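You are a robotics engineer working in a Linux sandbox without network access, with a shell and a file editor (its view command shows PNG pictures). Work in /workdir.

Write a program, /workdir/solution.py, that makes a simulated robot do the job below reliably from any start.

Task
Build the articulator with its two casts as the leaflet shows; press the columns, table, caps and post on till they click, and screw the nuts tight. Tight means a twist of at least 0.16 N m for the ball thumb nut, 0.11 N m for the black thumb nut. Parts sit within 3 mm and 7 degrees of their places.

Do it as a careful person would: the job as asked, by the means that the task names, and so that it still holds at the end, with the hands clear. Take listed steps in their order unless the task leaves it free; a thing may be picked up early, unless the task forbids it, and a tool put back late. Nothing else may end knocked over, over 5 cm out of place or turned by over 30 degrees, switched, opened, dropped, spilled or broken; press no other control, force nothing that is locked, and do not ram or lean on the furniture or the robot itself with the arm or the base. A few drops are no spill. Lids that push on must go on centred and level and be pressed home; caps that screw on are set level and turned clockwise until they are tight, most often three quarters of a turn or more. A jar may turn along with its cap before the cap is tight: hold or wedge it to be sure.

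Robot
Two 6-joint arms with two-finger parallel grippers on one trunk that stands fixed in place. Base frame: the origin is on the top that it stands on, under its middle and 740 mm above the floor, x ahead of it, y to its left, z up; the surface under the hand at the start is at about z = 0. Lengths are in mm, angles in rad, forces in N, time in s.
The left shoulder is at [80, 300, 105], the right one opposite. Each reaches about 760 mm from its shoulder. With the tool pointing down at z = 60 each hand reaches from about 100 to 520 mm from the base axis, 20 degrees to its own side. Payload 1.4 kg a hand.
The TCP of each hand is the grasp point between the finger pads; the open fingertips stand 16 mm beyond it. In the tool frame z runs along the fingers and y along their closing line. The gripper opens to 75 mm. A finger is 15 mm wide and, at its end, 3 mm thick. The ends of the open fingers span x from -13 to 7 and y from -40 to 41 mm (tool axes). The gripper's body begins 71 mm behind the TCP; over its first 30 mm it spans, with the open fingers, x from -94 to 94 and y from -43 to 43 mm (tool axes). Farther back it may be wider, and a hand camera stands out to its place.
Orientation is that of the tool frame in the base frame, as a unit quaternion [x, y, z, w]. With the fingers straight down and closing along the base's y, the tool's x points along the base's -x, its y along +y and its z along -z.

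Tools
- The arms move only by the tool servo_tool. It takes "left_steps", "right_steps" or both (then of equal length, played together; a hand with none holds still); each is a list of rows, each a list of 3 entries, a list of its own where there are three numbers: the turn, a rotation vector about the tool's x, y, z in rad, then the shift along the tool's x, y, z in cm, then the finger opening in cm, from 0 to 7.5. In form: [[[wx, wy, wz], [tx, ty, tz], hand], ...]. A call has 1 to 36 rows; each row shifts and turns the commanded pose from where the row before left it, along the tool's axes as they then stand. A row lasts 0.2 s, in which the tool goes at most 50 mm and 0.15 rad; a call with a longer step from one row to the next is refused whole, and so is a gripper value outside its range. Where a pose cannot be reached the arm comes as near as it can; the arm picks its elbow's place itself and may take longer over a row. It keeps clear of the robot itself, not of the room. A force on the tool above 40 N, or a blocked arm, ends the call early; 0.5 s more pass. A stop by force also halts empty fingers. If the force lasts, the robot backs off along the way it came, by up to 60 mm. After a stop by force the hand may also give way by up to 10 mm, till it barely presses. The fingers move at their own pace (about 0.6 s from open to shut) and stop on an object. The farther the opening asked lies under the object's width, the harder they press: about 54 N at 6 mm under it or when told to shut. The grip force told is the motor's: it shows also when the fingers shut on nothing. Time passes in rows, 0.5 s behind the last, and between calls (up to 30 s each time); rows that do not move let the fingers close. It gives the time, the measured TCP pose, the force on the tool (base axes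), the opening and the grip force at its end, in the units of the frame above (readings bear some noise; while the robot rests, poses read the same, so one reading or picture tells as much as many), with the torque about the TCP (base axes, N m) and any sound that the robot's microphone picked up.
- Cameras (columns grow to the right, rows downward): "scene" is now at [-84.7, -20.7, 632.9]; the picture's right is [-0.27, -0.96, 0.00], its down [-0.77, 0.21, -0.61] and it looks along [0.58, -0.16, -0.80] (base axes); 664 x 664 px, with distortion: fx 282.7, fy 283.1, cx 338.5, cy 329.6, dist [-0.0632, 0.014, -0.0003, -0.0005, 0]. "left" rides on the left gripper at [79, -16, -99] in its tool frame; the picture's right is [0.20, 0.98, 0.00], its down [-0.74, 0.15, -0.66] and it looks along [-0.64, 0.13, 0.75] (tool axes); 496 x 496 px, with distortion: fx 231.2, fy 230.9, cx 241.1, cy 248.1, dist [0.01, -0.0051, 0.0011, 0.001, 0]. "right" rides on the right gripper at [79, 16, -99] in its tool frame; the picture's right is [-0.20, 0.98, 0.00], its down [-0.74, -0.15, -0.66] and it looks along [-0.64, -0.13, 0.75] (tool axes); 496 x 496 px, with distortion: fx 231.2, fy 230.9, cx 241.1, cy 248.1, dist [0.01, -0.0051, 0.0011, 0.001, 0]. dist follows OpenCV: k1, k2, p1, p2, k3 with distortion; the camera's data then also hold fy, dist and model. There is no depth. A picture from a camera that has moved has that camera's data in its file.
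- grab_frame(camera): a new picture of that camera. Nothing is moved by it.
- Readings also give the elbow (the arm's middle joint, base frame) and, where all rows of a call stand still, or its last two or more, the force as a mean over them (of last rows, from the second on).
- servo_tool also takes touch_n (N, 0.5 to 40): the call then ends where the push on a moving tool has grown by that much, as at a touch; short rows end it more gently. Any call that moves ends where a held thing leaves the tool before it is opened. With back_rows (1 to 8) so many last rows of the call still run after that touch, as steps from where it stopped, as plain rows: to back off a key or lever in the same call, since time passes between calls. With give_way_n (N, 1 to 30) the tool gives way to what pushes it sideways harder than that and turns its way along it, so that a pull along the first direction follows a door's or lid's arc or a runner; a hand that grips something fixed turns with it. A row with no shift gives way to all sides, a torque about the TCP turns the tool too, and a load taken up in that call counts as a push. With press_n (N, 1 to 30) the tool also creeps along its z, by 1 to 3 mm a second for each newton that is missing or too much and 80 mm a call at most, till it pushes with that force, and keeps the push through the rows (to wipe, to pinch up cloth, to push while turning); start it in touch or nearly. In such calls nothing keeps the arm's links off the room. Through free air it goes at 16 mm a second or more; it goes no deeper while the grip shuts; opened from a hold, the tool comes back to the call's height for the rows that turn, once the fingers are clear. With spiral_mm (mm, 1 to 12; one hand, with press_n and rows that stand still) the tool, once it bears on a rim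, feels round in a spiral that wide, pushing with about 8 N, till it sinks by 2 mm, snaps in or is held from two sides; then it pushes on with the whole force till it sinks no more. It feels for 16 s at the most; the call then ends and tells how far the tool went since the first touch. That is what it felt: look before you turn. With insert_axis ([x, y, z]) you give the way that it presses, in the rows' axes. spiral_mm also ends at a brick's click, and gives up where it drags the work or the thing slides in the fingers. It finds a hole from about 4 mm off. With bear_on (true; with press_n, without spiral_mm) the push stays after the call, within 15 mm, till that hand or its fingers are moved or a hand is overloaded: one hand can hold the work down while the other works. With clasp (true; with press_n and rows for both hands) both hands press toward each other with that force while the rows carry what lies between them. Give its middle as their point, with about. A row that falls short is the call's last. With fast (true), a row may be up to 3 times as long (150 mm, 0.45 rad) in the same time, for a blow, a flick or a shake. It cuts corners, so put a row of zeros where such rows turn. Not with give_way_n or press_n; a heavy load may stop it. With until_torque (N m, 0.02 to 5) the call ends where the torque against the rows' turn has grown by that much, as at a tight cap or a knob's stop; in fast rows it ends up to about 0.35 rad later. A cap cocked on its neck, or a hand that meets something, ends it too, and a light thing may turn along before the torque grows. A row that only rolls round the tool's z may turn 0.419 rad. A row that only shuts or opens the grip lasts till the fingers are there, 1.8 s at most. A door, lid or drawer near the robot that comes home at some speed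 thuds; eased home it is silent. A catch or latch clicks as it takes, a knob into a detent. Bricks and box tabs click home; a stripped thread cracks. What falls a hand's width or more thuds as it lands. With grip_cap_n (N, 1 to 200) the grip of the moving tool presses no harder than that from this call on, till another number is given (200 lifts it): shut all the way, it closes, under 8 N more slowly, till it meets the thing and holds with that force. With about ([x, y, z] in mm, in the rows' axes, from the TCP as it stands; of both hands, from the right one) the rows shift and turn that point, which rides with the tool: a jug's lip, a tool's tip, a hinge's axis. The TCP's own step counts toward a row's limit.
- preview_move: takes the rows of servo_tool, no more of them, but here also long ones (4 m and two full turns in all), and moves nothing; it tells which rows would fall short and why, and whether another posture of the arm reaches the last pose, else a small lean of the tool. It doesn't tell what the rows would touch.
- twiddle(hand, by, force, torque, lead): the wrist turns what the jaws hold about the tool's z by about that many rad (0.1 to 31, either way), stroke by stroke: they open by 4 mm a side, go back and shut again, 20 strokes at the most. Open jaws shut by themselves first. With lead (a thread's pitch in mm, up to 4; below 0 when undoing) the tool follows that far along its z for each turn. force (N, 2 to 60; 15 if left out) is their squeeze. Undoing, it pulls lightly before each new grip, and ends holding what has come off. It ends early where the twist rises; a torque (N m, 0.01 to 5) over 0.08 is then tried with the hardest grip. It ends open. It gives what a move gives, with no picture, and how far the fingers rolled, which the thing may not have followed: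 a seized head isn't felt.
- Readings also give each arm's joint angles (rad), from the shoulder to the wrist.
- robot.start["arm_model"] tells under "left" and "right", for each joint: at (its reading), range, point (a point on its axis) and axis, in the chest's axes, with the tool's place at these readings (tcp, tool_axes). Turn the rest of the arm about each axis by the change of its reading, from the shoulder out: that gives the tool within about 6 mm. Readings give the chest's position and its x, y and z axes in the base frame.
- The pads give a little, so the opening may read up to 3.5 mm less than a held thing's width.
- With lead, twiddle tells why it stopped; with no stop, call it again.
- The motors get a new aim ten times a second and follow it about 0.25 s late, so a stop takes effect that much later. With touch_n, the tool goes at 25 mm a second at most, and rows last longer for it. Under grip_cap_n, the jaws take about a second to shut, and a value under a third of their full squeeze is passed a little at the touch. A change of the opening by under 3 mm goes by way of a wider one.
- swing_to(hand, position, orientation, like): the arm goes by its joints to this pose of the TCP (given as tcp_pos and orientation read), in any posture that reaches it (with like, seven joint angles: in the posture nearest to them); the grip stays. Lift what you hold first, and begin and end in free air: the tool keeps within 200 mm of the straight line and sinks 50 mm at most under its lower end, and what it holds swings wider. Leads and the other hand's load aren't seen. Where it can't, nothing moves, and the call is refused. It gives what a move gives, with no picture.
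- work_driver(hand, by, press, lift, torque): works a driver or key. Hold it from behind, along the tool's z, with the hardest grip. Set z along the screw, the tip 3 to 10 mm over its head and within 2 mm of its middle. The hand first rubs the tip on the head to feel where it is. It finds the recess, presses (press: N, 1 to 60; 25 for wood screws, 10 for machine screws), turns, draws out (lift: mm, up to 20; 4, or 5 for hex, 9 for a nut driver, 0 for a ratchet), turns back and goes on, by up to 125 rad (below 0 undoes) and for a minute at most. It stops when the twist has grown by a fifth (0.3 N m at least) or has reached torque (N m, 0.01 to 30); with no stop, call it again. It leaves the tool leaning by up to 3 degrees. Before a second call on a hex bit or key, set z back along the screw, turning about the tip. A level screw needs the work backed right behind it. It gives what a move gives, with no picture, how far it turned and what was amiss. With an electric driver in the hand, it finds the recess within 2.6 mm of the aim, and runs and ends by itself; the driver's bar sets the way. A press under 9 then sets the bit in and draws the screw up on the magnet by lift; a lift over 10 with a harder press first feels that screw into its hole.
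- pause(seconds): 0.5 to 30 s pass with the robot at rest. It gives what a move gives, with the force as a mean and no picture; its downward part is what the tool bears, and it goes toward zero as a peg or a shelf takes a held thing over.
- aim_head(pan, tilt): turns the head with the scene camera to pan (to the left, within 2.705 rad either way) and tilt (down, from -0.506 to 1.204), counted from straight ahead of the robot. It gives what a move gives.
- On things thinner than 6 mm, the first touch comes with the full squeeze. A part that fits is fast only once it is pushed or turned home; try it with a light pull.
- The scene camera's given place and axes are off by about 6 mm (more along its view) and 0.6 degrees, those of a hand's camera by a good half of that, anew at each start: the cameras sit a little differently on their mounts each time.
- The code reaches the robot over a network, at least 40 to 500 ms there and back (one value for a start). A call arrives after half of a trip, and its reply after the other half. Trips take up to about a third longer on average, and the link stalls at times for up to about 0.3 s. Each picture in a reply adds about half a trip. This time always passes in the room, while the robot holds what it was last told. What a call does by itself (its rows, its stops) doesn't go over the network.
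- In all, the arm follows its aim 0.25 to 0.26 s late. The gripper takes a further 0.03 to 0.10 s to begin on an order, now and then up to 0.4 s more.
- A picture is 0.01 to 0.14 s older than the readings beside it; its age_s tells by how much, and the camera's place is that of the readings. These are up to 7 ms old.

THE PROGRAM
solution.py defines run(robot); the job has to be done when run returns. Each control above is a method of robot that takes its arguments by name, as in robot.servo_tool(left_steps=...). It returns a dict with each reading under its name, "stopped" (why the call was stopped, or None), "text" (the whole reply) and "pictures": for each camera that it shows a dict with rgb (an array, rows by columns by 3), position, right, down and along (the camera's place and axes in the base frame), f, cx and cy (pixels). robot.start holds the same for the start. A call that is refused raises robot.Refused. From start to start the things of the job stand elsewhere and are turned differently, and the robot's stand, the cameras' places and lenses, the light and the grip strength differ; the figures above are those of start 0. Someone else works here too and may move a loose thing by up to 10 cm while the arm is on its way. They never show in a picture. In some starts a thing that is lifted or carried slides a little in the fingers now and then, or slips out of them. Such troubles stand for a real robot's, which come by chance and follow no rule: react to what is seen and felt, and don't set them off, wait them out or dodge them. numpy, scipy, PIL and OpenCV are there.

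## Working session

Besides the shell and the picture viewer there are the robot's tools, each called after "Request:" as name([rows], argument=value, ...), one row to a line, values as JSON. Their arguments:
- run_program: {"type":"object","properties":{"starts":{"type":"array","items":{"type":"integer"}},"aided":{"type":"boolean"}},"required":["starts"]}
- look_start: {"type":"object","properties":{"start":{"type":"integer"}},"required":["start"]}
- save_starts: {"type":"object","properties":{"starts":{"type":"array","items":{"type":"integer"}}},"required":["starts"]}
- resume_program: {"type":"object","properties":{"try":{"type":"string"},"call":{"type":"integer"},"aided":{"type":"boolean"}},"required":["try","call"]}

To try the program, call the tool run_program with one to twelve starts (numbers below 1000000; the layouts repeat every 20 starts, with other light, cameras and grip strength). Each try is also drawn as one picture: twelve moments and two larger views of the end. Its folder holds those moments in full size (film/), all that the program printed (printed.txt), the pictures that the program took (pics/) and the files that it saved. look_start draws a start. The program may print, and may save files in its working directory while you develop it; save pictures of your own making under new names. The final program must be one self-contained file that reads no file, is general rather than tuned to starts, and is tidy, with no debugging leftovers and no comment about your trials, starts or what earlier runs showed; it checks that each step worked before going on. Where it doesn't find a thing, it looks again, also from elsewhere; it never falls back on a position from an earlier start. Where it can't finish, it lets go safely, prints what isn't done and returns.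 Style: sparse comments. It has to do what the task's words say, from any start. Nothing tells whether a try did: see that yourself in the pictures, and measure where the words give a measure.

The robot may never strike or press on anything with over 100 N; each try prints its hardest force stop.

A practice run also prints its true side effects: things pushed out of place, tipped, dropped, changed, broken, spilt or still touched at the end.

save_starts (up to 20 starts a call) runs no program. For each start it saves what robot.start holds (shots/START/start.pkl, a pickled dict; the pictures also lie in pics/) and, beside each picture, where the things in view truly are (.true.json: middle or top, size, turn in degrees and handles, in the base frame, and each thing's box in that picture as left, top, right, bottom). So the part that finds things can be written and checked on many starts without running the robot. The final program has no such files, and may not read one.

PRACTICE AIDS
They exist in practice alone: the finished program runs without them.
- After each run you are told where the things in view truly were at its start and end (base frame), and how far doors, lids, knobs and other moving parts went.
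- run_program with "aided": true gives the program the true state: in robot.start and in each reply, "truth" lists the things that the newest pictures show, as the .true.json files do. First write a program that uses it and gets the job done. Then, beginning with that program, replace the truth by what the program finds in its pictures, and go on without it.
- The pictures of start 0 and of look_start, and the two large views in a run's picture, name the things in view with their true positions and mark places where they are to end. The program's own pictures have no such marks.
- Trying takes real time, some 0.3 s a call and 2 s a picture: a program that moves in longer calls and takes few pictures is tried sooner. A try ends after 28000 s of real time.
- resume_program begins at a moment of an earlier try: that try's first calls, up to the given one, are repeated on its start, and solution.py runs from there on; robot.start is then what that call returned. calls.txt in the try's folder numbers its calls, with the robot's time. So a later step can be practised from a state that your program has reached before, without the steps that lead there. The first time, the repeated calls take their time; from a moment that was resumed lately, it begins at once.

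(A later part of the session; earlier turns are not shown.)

```bash
cd /workdir; cat src/f_view.py src/i_eyes.py
```

```text
# ---------------------------------------------------------------- fitting pictures

Edges = namedtuple('Edges', 'pixel normal length move outward')
Match = namedtuple('Match', 'edge length tint share')


def weighted(matches):
    matches = list(matches)
    return sum(m.edge * m.length for m in matches) / max(sum(m.length for m in matches), 1)


def matched(match):
    return match is not None and match.edge > .62 and match.tint > .3


def telling(match):
    """Whether enough of a thing should show to say that it is not there."""
    return match is not None and match.share > .45 and match.length > 70


class View:
    """Fits the things to one picture and so corrects the world."""

    def __init__(self, world, camera, data):
        self.world, self.picture, self.hand = world, Picture(data), camera if camera in HANDS else None
        self.camera, self.matches = camera + ' camera' if self.hand else camera, {}
        if self.hand:
            world.follow(camera, self.picture.told @ inv(world.mounts[camera]), world.q[camera])
        elif not world.known(camera):
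            world.put(camera, None, self.picture.told, (4, 4, 4, .006, .006, .006))
        self.arms = [(world.limbs(hand), np.eye(4), 5) for hand in HANDS if hand != camera]
        self.balance()

    def balance(self):
        """Sets the picture's colours right by the board."""
        if self.world.known('board'):
            points = carry(self.world.at('board'), BOARD.skin[0][BOARD.skin[1][:, 2] > .9][::4])
            points = points[self.clear(points)]
            if len(points) > 12:
                self.picture.balance(BOARD_COLOUR / np.median(self.picture.sample(self.pixels(points)), axis=0))

    def pixels(self, points):
        return self.picture.project(carry(inv(self.world.at(self.camera)), points))

    def clear(self, points, without=None):
        """Which of the points the camera sees."""
        world, C = self.world, self.world.at(self.camera)
        local = carry(inv(C), points)
        seen = (local[:, 2] > 25) & (np.hypot(local[:, 0], local[:, 1]) < 1.75 * local[:, 2])
        seen &= self.picture.inside(self.picture.project(local))
        blockers = [(world.shape(n), world.at(n), -.25) for n in world.things() if n not in ('board', without)]
        blockers += [(world.shape(h), world.at(h), 1.2 if h == self.hand else 8) for h in HANDS if h != without]
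        for shape, T, margin in blockers + self.arms:
            i, back = np.flatnonzero(seen), inv(T)
            if len(i):
                seen[i] = ~shape.hides(carry(back, C[:3, 3]), carry(back, points[i]), margin)
        return seen

    def visible(self, names):
        """For each thing the edge samples and skin samples that should show, and their share of all."""
        world, eye, samples, points = self.world, self.world.at(self.camera)[:3, 3], [], [np.empty((0, 3))]
        for name in names:
            T, shape = world.at(name), world.shape(name)
            near = carry(inv(T), eye)
            skin = np.flatnonzero((unit(near - shape.skin[0]) * shape.skin[1]).sum(1) > .35)
            samples += [shape.showing(near), skin[:0] if name in HANDS + ('board',) else skin[::len(skin) // 120 + 1]]
            points += [carry(T, shape.point[samples[-2]]), carry(T, shape.skin[0][samples[-1]])]
        seen = self.clear(np.concatenate(points), self.hand if self.hand in names else None)
        seen = np.split(seen, np.cumsum([len(i) for i in samples]))
        return {name: (samples[2 * k][seen[2 * k]], samples[2 * k + 1][seen[2 * k + 1]], seen[2 * k].mean())
                for k, name in enumerate(names) if seen[2 * k].sum() >= 12}

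    def motion(self, T, local):
        """Pixels of a thing's points, and how they move with a step of its pose T (camera axes)."""
        points = carry(T, local)
        pixel = self.picture.project(points)
        slope = (self.picture.project(points[:, None] + .1 * np.eye(3)) - pixel[:, None]).transpose(0, 2, 1) * 10
        return pixel, np.concatenate([slope, cross((points - T[:3, 3])[:, None], slope)], 2)

    def edges(self, shape, T, index):
        pixel, move = self.motion(T, shape.point[index])
        along, outward = (np.einsum('nij,nj->ni', move[:, :, :3], v @ T[:3, :3].T)
                          for v in (shape.step[index], unit(shape.n1[index] + shape.n2[index])))
        normal = unit(along[:, ::-1] * (1, -1))
        return Edges(pixel, normal, np.minimum(np.linalg.norm(along, axis=1), 4), move, (outward * normal).sum(1))

    def search(self, shown, cover, chance):
        """A beam search along the directions in which the things' place in the picture is least sure.
        Returns the step of the states and what stays of their covariance, or None where they are sure."""
        world, lines, skins = self.world, [], []
        values, vectors = np.linalg.eigh(cover)
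        root = vectors * np.sqrt(np.maximum(values, 0))
        for name, (index, skin, _) in shown.items():
            (T, J), shape = world.relative(name, self.camera), world.shape(name)
            edges, (spots, shift) = self.edges(shape, T, index), self.motion(T, shape.skin[0][skin])
            lines.append((edges.pixel, edges.normal, edges.length, edges.move @ (J @ root)))
            skins.append((spots, shape.skin[2][skin], shift @ (J @ root)))
        lines, skins = ([np.concatenate(c) for c in zip(*rows)] for rows in (lines, skins))
        pixel, normal, length, move = (c[np.random.default_rng(0).permutation(len(c))[:300]] for c in lines)
        spots, colours, shift = (c[np.random.default_rng(0).permutation(len(c))[:120]] for c in skins)
        across = np.einsum('ni,nik->nk', normal, move) * np.sqrt(length / length.sum())[:, None]
        sizes, ways = (part[:7] for part in np.linalg.svd(across, full_matrices=False)[1:])
        if sizes[0] < .9:
            return None
        move, shift = ((m @ ways.T).reshape(-1, len(ways)).T.astype(np.float32) for m in (move, shift))
        best, width = np.zeros((1, len(ways))), np.full(len(ways), 1.1)
        for blur, keep in ((6, 200), (6, 200), (3, 150), (3, 100), (1.5, 40), (1.5, 10), (1.5, 1)):
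            if sizes[0] > 1.2 * blur or blur < 2:
                count = int(np.clip(np.prod(np.maximum(3 * sizes / blur, 1)) * 6, 300, 3500))
                trials = np.r_[best, best[chance.integers(len(best), size=count)] + chance.normal(size=(count, len(ways))) * width]
                score = self.picture.edge_score(pixel + (trials @ move).reshape(len(trials), -1, 2), normal, length, blur)
                score += .4 * self.picture.tint_score(spots + (trials @ shift).reshape(len(trials), -1, 2), colours)
                best = trials[np.argsort(.003 * (trials ** 2).sum(1) - score)[:keep]]
                width = np.minimum(.45 * blur / np.maximum(sizes, 1e-6), .5)
        left = np.minimum((.1 * sizes[0] + .5) / np.maximum(sizes, 1e-6), 1)
        taken = root @ (ways * np.sqrt(1 - left ** 2)[:, None]).T
        return root @ (best[0] @ ways), cover - taken @ taken.T

    def measure(self, name, shown, reach):
        """What a thing's edges tell of its pose in the camera's frame: information and pull."""
        (T, J), shape, (index, skin, share) = self.world.relative(name, self.camera), self.world.shape(name), shown
        edges = self.edges(shape, T, index)
        offset, strength, contrast = self.picture.find_edges(edges.pixel, edges.normal, reach)
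        offset = offset + .2 * np.tanh(2 * contrast)
        A = np.c_[np.einsum('ni,nij->nj', edges.normal, edges.move), np.tanh(2 * contrast), edges.outward]
        weight = edges.length * 1.2 * strength ** 2 / (strength ** 2 + 100) / (1 + (offset / (reach / 3.5)) ** 2) ** 2
        H, pull = A.T @ (A * weight[:, None]), A.T @ (weight * offset)
        biases = H[:6, 6:] @ np.linalg.inv(H[6:, 6:] + np.diag([1 / .15 ** 2, 1 / .12 ** 2]))
        H, pull = H[:6, :6] - biases @ H[6:, :6], pull[:6] - biases @ pull[6:]
        grain = .25 * norm(carry(T, shape.middle)) / self.picture.focal[0]
        flaws = np.linalg.inv(np.eye(6) + H * np.square(np.r_[[grain] * 3, [.001 + .5 * grain / shape.radius] * 3]))
        length = edges.length.sum() + 1e-6
        tint = self.picture.tint_score(self.picture.project(carry(T, shape.skin[0][skin])), shape.skin[2][skin])
        match = Match(edges.length @ ((abs(offset) < 1) & (strength > 3)) / length, length, tint if len(skin) else 1., share)
        return J, flaws @ H, flaws @ pull, match

    def fit(self, names, boldness=1.5, seed=0):
        """Updates the world with these things' edges, and returns how well each matched."""
        world, total, chance = self.world, np.zeros(self.world.size), np.random.default_rng(seed)
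        rough, shown = world.cover * boldness, self.visible(names)
        for _ in range(2):
            found = self.search(shown, rough, chance) if shown else None
            if found is None:
                break
            step, rough = found
            world.apply(step)
            total += step
            shown = self.visible(names)
        if not shown:
            return {}
        for reach in (3.5, 3, 2.3, 2):
            found = {name: self.measure(name, samples, reach) for name, samples in shown.items()}
            J = np.concatenate([f[0] for f in found.values()])
            HJ = np.concatenate([f[1] @ f[0] for f in found.values()])
            pull = np.concatenate([f[2] for f in found.values()])
            reachable = world.cover @ J.T
            gain = np.linalg.solve((np.eye(len(J)) + HJ @ reachable).T, reachable.T).T
            step = gain @ (pull + HJ @ total) - total
            world.apply(step)
            total += step
        cover = world.cover - gain @ HJ @ world.cover
        world.cover = (cover + cover.T) / 2
        return {name: f[3] for name, f in found.items()}

    def quality(self, matches):
        """How well the picture matched, leaving out one loose thing that may have been moved."""
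        roots = {name: self.world.root(name) for name in matches}
        rests = [[m for name, m in matches.items() if roots[name] != root] for root in set(roots.values()) - {'board'}]
        return max([weighted(matches.values())] + [weighted(rest) - .08 for rest in rests if sum(m.length for m in rest) > 400])

    def best_fit(self, names, good=.78, least=.6, tries=(1.5, 3, 8)):
        """Fits more boldly till the match is good. A poor match leaves the world as it was."""
        before, best = self.world.save(), None
        for seed, boldness in enumerate(tries):
            self.world.restore(before)
            matches = self.fit(names, boldness, seed)
            if best is None or self.quality(matches) > best[0] + .02:
                best = self.quality(matches), matches, self.world.save()
            if best[0] >= good or not matches:
                break
        self.world.restore(best[2] if best[0] >= least else before)
        return best[1]

    def find_board(self):
        """Finds the place where a rectangle of the board's size covers most of its colour."""
        cell, best = 6, (0, None)
        grid = np.stack(np.meshgrid(np.arange(40, 660, cell), np.arange(-620, 620, cell), -BOARD.low[2], indexing='ij'), -1)[:, :, 0]
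        points = grid.reshape(-1, 3)
        evidence = (self.picture.tint('board')[self.picture.cells(self.pixels(points))] - .25) * self.clear(points)
        offsets = np.stack(np.meshgrid(*[np.arange(-64, 65) * cell] * 2, 0, indexing='ij'), -1)[:, :, 0]
        for yaw in np.arange(-np.pi / 2, np.pi / 2, .025):
            inside = (abs(carry(flat(yaw=-yaw), offsets))[..., :2] < BOARD.high[:2]).all(-1).astype(float)
            score = cv2.filter2D(evidence.reshape(grid.shape[:2]), -1, inside, borderType=cv2.BORDER_CONSTANT) / inside.sum()
            if score.max() > best[0]:
                best = score.max(), flat(*points[score.argmax()], yaw)
        if best[0] > .08:
            self.world.put('board', None, best[1], spread(50, .5, .002, .2))
            self.world.expect('board', self.camera, self.world.relative('board', self.camera)[0], (3, 3, 3, .01, .01, .01))
            self.balance()
        return best[0] > .08

    def guesses(self, name, rest, spots):
        """Likely poses of a thing that rests at one of the spots, by its main colour and its upper edges."""
        shape, picture, floor = self.world.shape(name), self.picture, self.world.at('board')
        core = carry(rest, shape.skin[0])[shape.skin[2] == shape.colour]
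        core = core[np.random.default_rng(0).permutation(len(core))[:36]]
        anchor = core[np.linalg.norm(core - core.mean(0), axis=1).argmin()]
        rim = shape.showing(carry(inv(rest), (0, 0, 1e4)))
        rim = rim[np.random.default_rng(0).permutation(len(rim))[:90]]
        rim, along = carry(rest, shape.point[rim]), unit(shape.step[rim]) @ rest[:3, :3].T
        if TURNS[name] == 0 and abs(rest[2, 2]) > .9:
            anchor, yaws = np.array([0, 0, core[:, 2].mean()]), [0.]
        else:
            yaws = np.arange(0, 2 * np.pi / max(TURNS[name], 1), min(5.5 / shape.radius, .25))
        marks = carry(floor, spots + anchor * UP)
        keep = np.flatnonzero(picture.tint(shape.colour)[picture.cells(self.pixels(marks))] > (.3 if yaws[-1] else .1))
        spots = spots[keep[self.clear(marks[keep])]]
        seen_from, found = inv(self.world.at(self.camera)) @ floor, []
        spots_seen = carry(seen_from, spots).astype(np.float32)
        for yaw in yaws if len(spots) else ():
            swing = flat(yaw=yaw) @ pose(anchor * (-1, -1, 0))

            def pixels(local, where):
                offsets = carry(swing, local) @ seen_from[:3, :3].T
                return picture.project(spots_seen[where, None] + offsets.astype(np.float32))

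            tint = picture.tint(shape.colour)[picture.cells(pixels(core, slice(None)))].mean(1)
            top = np.argsort(-tint)[:300]
            ends = pixels(rim, top)
            normals = (pixels(rim + along, top) - ends)[..., ::-1] * (1, -1)
            score = tint[top] * (picture.edge_score(ends, normals, np.ones(len(rim)), 3) + .1)
            found += [(score[k], pose(spots[top[k]]) @ swing @ rest) for k in np.argsort(-score)[:40]]
        return found

    def crowded(self, name, T):
        """Whether another thing already takes up that place."""
        world, points = self.world, carry(T, self.world.shape(name).cloud[::3])
        return any(world.shape(other).distance(carry(inv(world.at(other)), points), 1) < -3
                   for other in world.things() if other != 'board' and world.root(other) != world.root(name))

    def candidates(self, name, beyond):
        """Where a missing thing may be: in the rack, on the board or, with beyond, beside it."""
        world, shape = self.world, self.world.shape(name)
        if name in PINS:
            taken = [world.relative(pin, 'rack')[0][:3, 3] for pin in PINS if world.known(pin)]
            for T in [flat(0, y) for y in RACK_HOLES] if world.known('rack') else ():
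                if all(norm(p - T[:3, 3]) > 12 for p in taken):
                    yield 'rack', T, spread(.3, .2, .03, 0)
            return
        spots = np.array(list(product(range(-248, 249, 4), range(-448, 449, 4), (0.,))))
        outside = (abs(spots[:, :2]) > BOARD.high[:2]).any(1)
        spots = spots[outside] + BOARD.low[2] * UP if beyond else spots[~outside]
        found, tried = sorted(self.guesses(name, np.eye(4), spots), key=lambda guess: -guess[0]), []
        for score, T in found:
            if len(tried) == 4 or score < max(.65 * found[0][0], .15):
                return
            if all(norm(step[:3]) + norm(step[3:]) * shape.radius > 14 for step in (between(T, other) for other in tried)):
                tried.append(T)
                yield 'board', T, spread(3, .05, .001, min(3 / shape.radius, .15) * bool(TURNS[name]))

    def find(self, names, beyond=False):
        """Looks all over the picture for things that are missing. Of things that look alike, the best
        match is settled first."""
        world, names = self.world, list(names)
        while names:
            before, best = world.save(), (0,)
            for name in names:
                for parent, local, sigma in list(self.candidates(name, beyond)):
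                    world.put(name, parent, local, sigma)
                    if parent == 'rack':
                        world.loosen(name, spread(0, 0, .025, 0), (0, 0, 20))
                    matches = {} if self.crowded(name, world.at(name)) else self.fit(world.family(name))
                    match, edge = matches.get(name), weighted(matches.values())
                    if match and edge > .7 + .1 * beyond and match.tint > .45 and match.share > .4 and not self.crowded(name, world.at(name)):
                        if edge + .5 * match.tint + .3 * match.share > best[0]:
                            best = edge + .5 * match.tint + .3 * match.share, name, world.save(), match
                    world.restore(before)
                    if best[0] > 1.5 and len(names) == 1:
                        break
            if not best[0]:
                return
            world.restore(best[2])
            names.remove(best[1])
            self.matches[best[1]] = best[3]


# ---------------------------------------------------------------- looking

TWINS = ['incisal table', 'black nut']
GREYS = ('white', 'steel', 'black')
STATIONS = [(-75, -250), (-75, -70), (-75, 90), (-75, 260), (35, -140), (35, -300), (35, 20), (35, 200)]


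class Eyes:
    """Keeps the world up to date from pictures."""

    def __init__(self, robot, world, arms):
        self.robot, self.world, self.arms, self.fast = robot, world, arms, set()

    def missing(self):
        return [name for name in SHAPES if not self.world.nodes[name].known]

    def look(self, camera, unsure=()):
        """Takes a picture and fits it. Unsure things are fitted after the rest; what is not there is marked missing."""
        world, held = self.world, self.arms.load.get(camera)
        view = View(world, camera, self.arms.listen(self.robot.grab_frame(camera=camera))['pictures'][camera])
        if view.hand and world.gap[camera] > 45 and not held and world.doubt(view.camera, camera)[:3].max() > .25:
            view.best_fit([camera])
        apart = [kin for name in [*unsure, *filter(None, self.arms.load.values())] for kin in world.family(name)]
        view.matches = view.best_fit([name for name in world.things() if name not in apart])
        view.balance()
        for slide in (1, 5) if held else ():
            if not matched(view.matches.get(held)):
                world.loosen(held, np.array([slide, .1, slide, .002, .04 * slide, .002]), carry(inv(world.nodes[held].local), PAD))
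                view.matches.update(view.best_fit([held]))
        if view.quality(view.matches) > .6:
            poor = [name for name, match in view.matches.items() if telling(match) and not matched(match)]
            for name in [*unsure, *poor]:
                if world.known(name) and name not in ('board', held, *self.fast):
                    self.check(view, name, name in poor)
        return view

    def check(self, view, name, moved):
        world, before = self.world, self.world.save()
        if moved:
            world.loosen(name, spread(2.5, 1.5 * (world.nodes[name].parent != 'board'), .04 * (name in PINS), .05 * bool(TURNS[name])))
        view.matches.update(view.best_fit(world.family(name)))
        if not matched(view.matches.get(name)):
            world.restore(before)
            if telling(view.matches.get(name)) and view.hand:
                for lost in TWINS if name in TWINS else [name]:
                    if lost == name or world.nodes[lost].parent == 'board':
                        world.forget(lost)
                self.find(view, self.missing())

    def find(self, view, names, beyond=False):
        """Things of a clear colour go first, so that they are not taken for the grey ones."""
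        for name in sorted(names, key=lambda n: (n != 'base', n in PINS, SHAPES[n].colour in GREYS, -SHAPES[n].radius * (n not in PINS))):
            if name in self.missing():
                view.find([n for n in TWINS if n in self.missing()] if name in TWINS else [name], beyond)

    def survey(self, x, y):
        """Looks over the board from high above a place on it."""
        world, arms = self.world, self.arms
        board = nearest(world.at('board'), 2, np.eye(4))
        spot, floor = carry(board, (x, y, 0)), max(SHAPES[name].high[2] for name in self.missing())
        hand = HANDS[int(spot[1] < 0)]
        out = spot - world.chains[hand].point[0]
        arms.park(HANDS[hand == 'left'], floor)
        arms.travel(hand, above(world, hand, pose(spot, pointing(.6 * np.arctan2(out[1], out[0]), 0)), max(floor + 36, 130)), 75, floor)
        return self.look(hand)

    def overview(self):
        for hand in HANDS:
            self.arms.park(hand, max([SHAPES[name].high[2] for name in self.missing()], default=0))
        return self.look('scene')

    def discover(self):
        """Finds the board and the coloured things from the head, and the rest from the hands."""
        for hand in HANDS:
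            View(self.world, hand, self.robot.start['pictures'][hand]).best_fit([hand])
            self.arms.play(hand, [self.world.q[hand] - np.eye(6)[1] * lift for lift in (.03, .08, .16, .25)])
        for pan, tilt in ((None, None), (0, 1.05), (-.3, 1.15)):
            if pan is not None:
                self.world.sense(self.robot.aim_head(pan=pan, tilt=tilt))
                self.world.nodes['scene'].known = False
            view = self.overview()
            if view.find_board() and view.find_board() and matched(view.best_fit(['board']).get('board')):
                self.find(view, [n for n in self.missing() if n == 'base' or n not in PINS and SHAPES[n].colour not in GREYS])
                self.world.loosen_alone('board', spread(3, 1, 0, .01))
                for name in self.world.family('board')[1:]:
                    self.world.loosen(name, spread(1.5, 0, 0, .03 * bool(TURNS[name])))
                return self.search(False)
            self.world.nodes['board'].known = False
        raise Trouble('the board was not found')

    def search(self, from_head=True):
        """Looks for what is missing: from the head, then from the hands, at last also beside the board."""
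        if self.missing() and from_head:
            self.find(self.overview(), self.missing())
        for beyond, station in product((False, True), STATIONS):
            if self.missing():
                self.find(self.survey(*station), self.missing(), beyond)
        if self.missing():
            raise Trouble('not found: ' + ', '.join(self.missing()))
```

```bash
cd /workdir; cat src/g_arms.py src/h_plan.py
```

```text
# ---------------------------------------------------------------- moving

DOWN = np.diag([-1., 1., -1.])
MAST = (np.zeros(3), np.array([-30., 0, 600]), 45)
BACK = BOARD.high[0] + 45


class Trouble(Exception):
    """A step did not work."""


def pointing(yaw, pitch):
    """Tool axes with the fingers pitched forward from straight down."""
    return rot(UP * yaw) @ rot((0, -pitch, 0)) @ DOWN


def raised(T, height):
    return pose(T[:3, 3] + height * UP, T[:3, :3])


def above(world, hand, T, height, near=None, lean=1., room=.04):
    """The joint readings for a pose over T that leans forward as little as the arm needs; None out of reach."""
    chain, pitch = world.chains[hand], 0.
    side = cross(unit((T[:3, 3] - chain.point[0]) * (1, 1, 0)), UP)
    while pitch < lean:
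        q = world.joints(hand, nudge(T, np.r_[height * UP, pitch * side]), near)
        if chain.room(q) > room:
            return q
        pitch += min(room + .003 - chain.room(q), .06)
    return None


def from_rod(points, rod):
    a, b, radius = rod
    share = np.clip((points - a) @ (b - a) / ((b - a) @ (b - a)), 0, 1)
    return np.linalg.norm(points - a - share[:, None] * (b - a), axis=1).min(initial=1e3) - radius


class Space:
    """What a hand and its load have to keep clear of: the things, the robot, and all that lies behind the board."""
    FAR = 30.

    def __init__(self, world, hand, gap, load=None, without=(), alone=False, floor=0.):
        self.world, self.hand, self.floor = world, hand, floor
        self.bodies = [(hand_shape(hand, round(gap)), np.eye(4))]
        if load:
            self.bodies.append((world.shape(load), world.relative(load, hand)[0]))
        self.corners = np.concatenate([carry(T, shape.cloud[::3]) for shape, T in self.bodies[1:]] + [self.bodies[0][0].corners])
        self.things = [(world.shape(n), world.at(n)) for n in world.things() if n not in ('board', load, *without)]
        self.cloud = np.concatenate([np.empty((0, 3))] + [carry(T, shape.cloud) for shape, T in self.things])
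        self.sparse = self.cloud[thinned(self.cloud, 12)]
        self.rods = [MAST, world.rods(hand)[0]]
        if not alone:
            other = HANDS[hand == 'left']
            self.rods += world.rods(other) + [(*carry(world.at(other), [(0, 0, -30), (0, 0, -110)]), 100)]
        self.board = world.at('board') if world.known('board') else None

    def clearance(self, q):
        T, joints = self.world.tool(self.hand, q)
        corners = carry(T, self.corners)
        least = min(from_rod(corners, rod) for rod in self.rods)
        for a, b in ((2, 3), (3, 5)):
            least = min(least, from_rod(self.sparse, (joints[a], joints[b], 50)))
        if self.board is not None:
            local = carry(inv(self.board), corners)
            ground = BOARD.low[2] * (abs(local[:, :2]) > BOARD.high[:2] + 4).any(1)
            least = min(least, (local[:, 2] - ground).min() - self.floor, BACK - (local[:, 0] * np.sign(self.board[0, 0])).max())
        for shape, local in self.bodies:
            least = shape.distance(carry(inv(T @ local), self.cloud), min(least, self.FAR))
        for shape, place in self.things if least < 6 else ():
            least = shape.distance(carry(inv(place), corners), least)
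        return least

    def walk(self, nodes, ends):
        """Joint readings along straight legs with their clearances; None if they come too near something."""
        path, first, last = [(nodes[0], ends[0])], *(self.world.tool(self.hand, q)[0][:3, 3] for q in (nodes[0], nodes[-1]))
        for a, b in zip(nodes, nodes[1:]):
            done = 0
            while done < 1:
                T, J, _ = self.world.chains[self.hand].forward(path[-1][0])
                rate = J @ (b - a)
                step = np.clip(4 + 1.2 * path[-1][1], 6, 40)
                done = min(1, done + 1 / max(norm(rate[:3]) / step, norm(rate[3:]) / min(step / 120, .135), 1e-6))
                q = a + (b - a) * done
                here, clear = self.world.tool(self.hand, q)[0][:3, 3], self.clearance(q)
                if clear < min(14, ends[0] - 1 + .15 * norm(here - first), ends[1] - 1 + .15 * norm(here - last)):
                    return None
                path.append((q, clear))
        return [q for q, _ in path[1:]]

    def route(self, start, goal):
        """A free way between two postures: straight, else over raised poses, else by chance."""
        world, hand, chance = self.world, self.hand, np.random.default_rng(0)
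        ends, heights = [self.clearance(q) for q in (start, goal)], (0, 25, 50, 90, 140)
        out, back = ([[]] + [[above(world, hand, world.tool(hand, q)[0], h, q) for h in sorted({25, top})] for top in heights[1:]]
                     for q in (start, goal))
        ways = [out[i] + back[k][::-1] for i, k in sorted(product(range(5), repeat=2), key=sum)]
        for _ in range(100):
            jitter = [q + chance.normal(size=6) * (.15, .25, .25, .3, .1, .2) - .25 * np.eye(6)[1] for q in (start, goal)]
            ways.append(out[chance.integers(2)] + jitter + back[chance.integers(2)])
        for vias in ways:
            if all(world.chains[hand].room(q) > .03 for q in vias):
                path = self.walk([start, *vias, goal], ends)
                if path is not None:
                    return path
        raise Trouble(f'no free way for the {hand} hand')


class Arms:
    """Moves the hands to true poses, and keeps track of the commanded ones, of their loads and of what is heard."""

    def __init__(self, robot, world):
        self.robot, self.world, self.aim, self.heard = robot, world, dict(world.read), []
        self.opening, self.load, self.balked = dict.fromkeys(HANDS, 75.), dict.fromkeys(HANDS), set()

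    def listen(self, reply):
        self.heard += re.findall('snap|click|pop|crack', str(reply.get('heard', '')))
        return reply

    def play(self, hand, path, free=True, **options):
        """Runs rows through a list of joint readings and openings. In free air the next move starts from the readings."""
        world, aim, rows, pace = self.world, self.aim[hand], [], 2 if options.get('fast') else 1
        for goal in path:
            if np.isscalar(goal):
                self.opening[hand] = float(np.clip(goal, 0, 75))
            T = aim if np.isscalar(goal) else world.chains[hand].forward(goal)[0]
            step, aim = (inv(aim) @ T).round(9), T
            count = int(max(norm(step[:3, 3]) / 49, norm(rotvec(step)) / .148) / pace) + 1
            turn, shift = rotvec(step) / count, step[:3, 3] / count / 10
            rows += [[turn.tolist(), (rot(-turn * k) @ shift).tolist(), self.opening[hand] / 10] for k in range(count)]
        for i in range(0, len(rows), 36):
            reply = self.listen(self.robot.servo_tool(**{hand + '_steps': rows[i:i + 36]}, **options))
            world.sense(reply)
            if reply['stopped']:
                break
        self.aim[hand] = world.read[hand] if free or reply['stopped'] or 'out of reach' in reply['text'] else aim
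        if self.load[hand] and world.gap[hand] < 3:
            name, self.load[hand] = self.load[hand], None
            world.forget(name)
            raise Trouble(f'the {name} slipped out of the {hand} hand')
        return reply

    def line(self, hand, *goals, step=12., **options):
        """Goes along straight lines from the commanded pose through true poses; a number among them is a new opening."""
        world, path = self.world, []
        q = world.chains[hand].solve(self.aim[hand], world.q[hand])
        q = world.q[hand] if q is None else q
        start = world.tool(hand, q)[0]
        for goal in goals:
            if np.isscalar(goal):
                path.append(goal)
                continue
            way = between(start, goal)
            count = int(max(norm(way[:3]), 130 * norm(way[3:])) / step) + 1
            for k in range(count):
                q = above(world, hand, nudge(start, way * (k + 1) / count), 0, q, .12, .005)
                if q is None:
                    raise Trouble(f'out of reach of the {hand} hand')
                path.append(q)
            start = goal
        return self.play(hand, path, **options)

    def lift(self, hand, height, *first):
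        q = above(self.world, hand, self.world.at(hand), height, self.world.q[hand])
        if q is not None or first:
            self.line(hand, *first, self.world.at(hand) if q is None else self.world.tool(hand, q)[0], step=8)

    def travel(self, hand, goal, opening=None, floor=0.):
        """Goes round whatever is in the way to the joint readings goal."""
        if goal is None:
            raise Trouble(f'out of reach of the {hand} hand')
        if opening is not None and not self.load[hand]:
            self.opening[hand] = float(opening)
        for _ in range(3):
            space = Space(self.world, hand, max(self.world.gap[hand], self.opening[hand]), self.load[hand], floor=floor)
            if not self.play(hand, space.route(self.world.q[hand], goal))['stopped']:
                return
        raise Trouble(f'the {hand} hand is blocked')

    def park(self, hand, floor=0.):
        """Draws a hand back to its own side."""
        goal = np.array([-.35, -.15, 1.6, 1.3, np.pi / 2, 0])
        if abs(self.world.q[hand] - goal).max() > .1:
            self.travel(hand, goal, floor=floor)


# ---------------------------------------------------------------- choosing grips

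Stance = namedtuple('Stance', 'cost pose')
Plan = namedtuple('Plan', 'cost hand grip grasp pose')
PAD = np.array([.5, 0, 13.5])
SLANT = 1.08
DEAR = 20.


def grasp(grip, way, pitch):
    """The hand's pose in a part's frame."""
    R, height = pointing(way - np.pi / 2, pitch), grip.low + 2.8 * np.cos(pitch) + 5.7 * abs(np.sin(pitch))
    return pose((grip.x, grip.y, min(height, grip.high - 1) if abs(pitch) < 1 else (grip.low + grip.high) / 2) - R @ PAD, R)


def slant(T):
    return np.pi - tilt_of(T)


def alike(T, turns):
    """The poses in which a part looks as it does at T."""
    return [T @ flat(yaw=2 * np.pi * k / (turns or 24)) for k in range(turns or 24)]


def nearest(T, turns, like):
    """Of the poses in which a part looks as it does at T, the one nearest to like."""
    yaw = yaw_of(inv(T) @ like)
    return T @ flat(yaw=np.round(yaw * turns / (2 * np.pi)) * 2 * np.pi / turns if turns else yaw)


def priced(poses, extra=0.):
    """The poses in which a hand could work at the board, each with a cost for its lean."""
    return [Stance(extra + .45 * slant(T) + 2 * T[2, 1] ** 2, T) for T in poses if slant(T) < SLANT and abs(T[2, 1]) < .5]


def stance(space, options, rise, limit=DEAR):
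    """The cheapest of the options that is free and in reach, also when raised by rise."""
    world, hand, found, best = space.world, space.hand, [], None
    chain = world.chains[hand]
    for cost, T in options:
        q = world.joints(hand, T) if cost < limit else None
        high = world.joints(hand, raised(T, rise), q) if chain.room(q) > .06 else None
        if chain.room(high) > .03:
            room = min(chain.room(q), chain.room(high))
            found.append((cost + 2 * max(.2 - room, 0) + .08 * q[5] ** 2 + .15 * (q[4] - np.pi / 2) ** 2 + max(1.1 - q[2], 0), T, q))
    for cost, T, q in sorted(found, key=lambda f: f[0]):
        if cost < limit and space.clearance(q) > .8:
            clear = min(space.clearance(world.joints(hand, raised(T, h), q)) for h in (7, (7 + rise) / 2, rise))
            cost += .06 * max(8 - clear, 0) + .3 * max(3 - clear, 0)
            if clear > 1.2 and cost < limit:
                best, limit = Stance(cost, T), cost
    return best


def plan_move(world, name, rise, options, end_rise):
    """The best hand and grip for taking a part to one of the hand's poses that options(grasp) lists, or None."""
    part, best, limit = PARTS[name], None, DEAR
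    sources = alike(world.at(name) @ flat(yaw=heading(world.at(name)[2]) * (part.turns == 0)), part.turns)
    spaces = {(hand, grip): [Space(world, hand, min(grip.width + 14, 75), alone=True),
                             Space(world, hand, min(grip.width + 8, 75), without=[name], alone=True)]
              for hand, grip in product(HANDS, part.grips)}
    for pitch, grip in product(np.radians(sorted(range(176, -177, -8), key=abs)), part.grips):
        for way in [np.pi / 2] if grip.way is None else [grip.way, grip.way + np.pi]:
            G = grasp(grip, way, pitch)
            picks = priced([T @ G for T in sources], .15 * part.grips.index(grip))
            ends = options(G) if picks else []
            for hand in HANDS if ends else ():
                pick = stance(spaces[hand, grip][0], picks, rise, limit - min(end.cost for end in ends))
                end = pick and stance(spaces[hand, grip][1], ends, end_rise, limit - pick.cost)
                if end:
                    limit = pick.cost + end.cost
                    best = Plan(limit, hand, grip, G, pick.pose)
    return best


def free_spots(world, name):
    """Empty places on the board, the nearest to the base first."""
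    board = world.at('board')
    cloud = np.concatenate([carry(world.at(n), world.shape(n).cloud[::3]) for n in world.things() if n not in ('board', name)])
    spots = [pose(carry(board, (x, y, 0))) for x, y in product(range(-100, 101, 25), range(-300, 301, 25))]
    room = [np.linalg.norm(cloud[:, :2] - T[:2, 3], axis=1).min() - world.shape(name).radius for T in spots]
    cost = [norm(T[:3, 3] - world.at('base')[:3, 3]) + 8 * max(35 - r, 0) for T, r in zip(spots, room)]
    return [spots[i] for i in np.argsort(cost)]


def restings(world, name, G, spots):
    """The hand's poses that set a part down as upright as the grasp allows, and turned so that it is easy to take again."""
    shape, found = SHAPES[name], []
    for lean in {min(slant(G), lean) for lean in (SLANT - .01, .8, .5, .2)}:
        T = shape.lying(toward(G[:3, 2], -UP, slant(G) - lean))
        rest = shape.settle(T[2, :3])
        cost = 3 * angle(rest, UP) + 2 * angle(rest, T[2, :3])
        for spot, swing in product(spots, alike(np.eye(4), 16)):
            end = spot @ swing @ T
            facing = (1 - end[:3, 0] @ world.at('base')[:3, 0]) * bool(TURNS[name]) if rest[2] > .9 else (1 + end[0, 2]) * (rest[2] > -.9)
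            found += priced([raised(end, 1) @ G], cost + .5 * facing)
    return found
```

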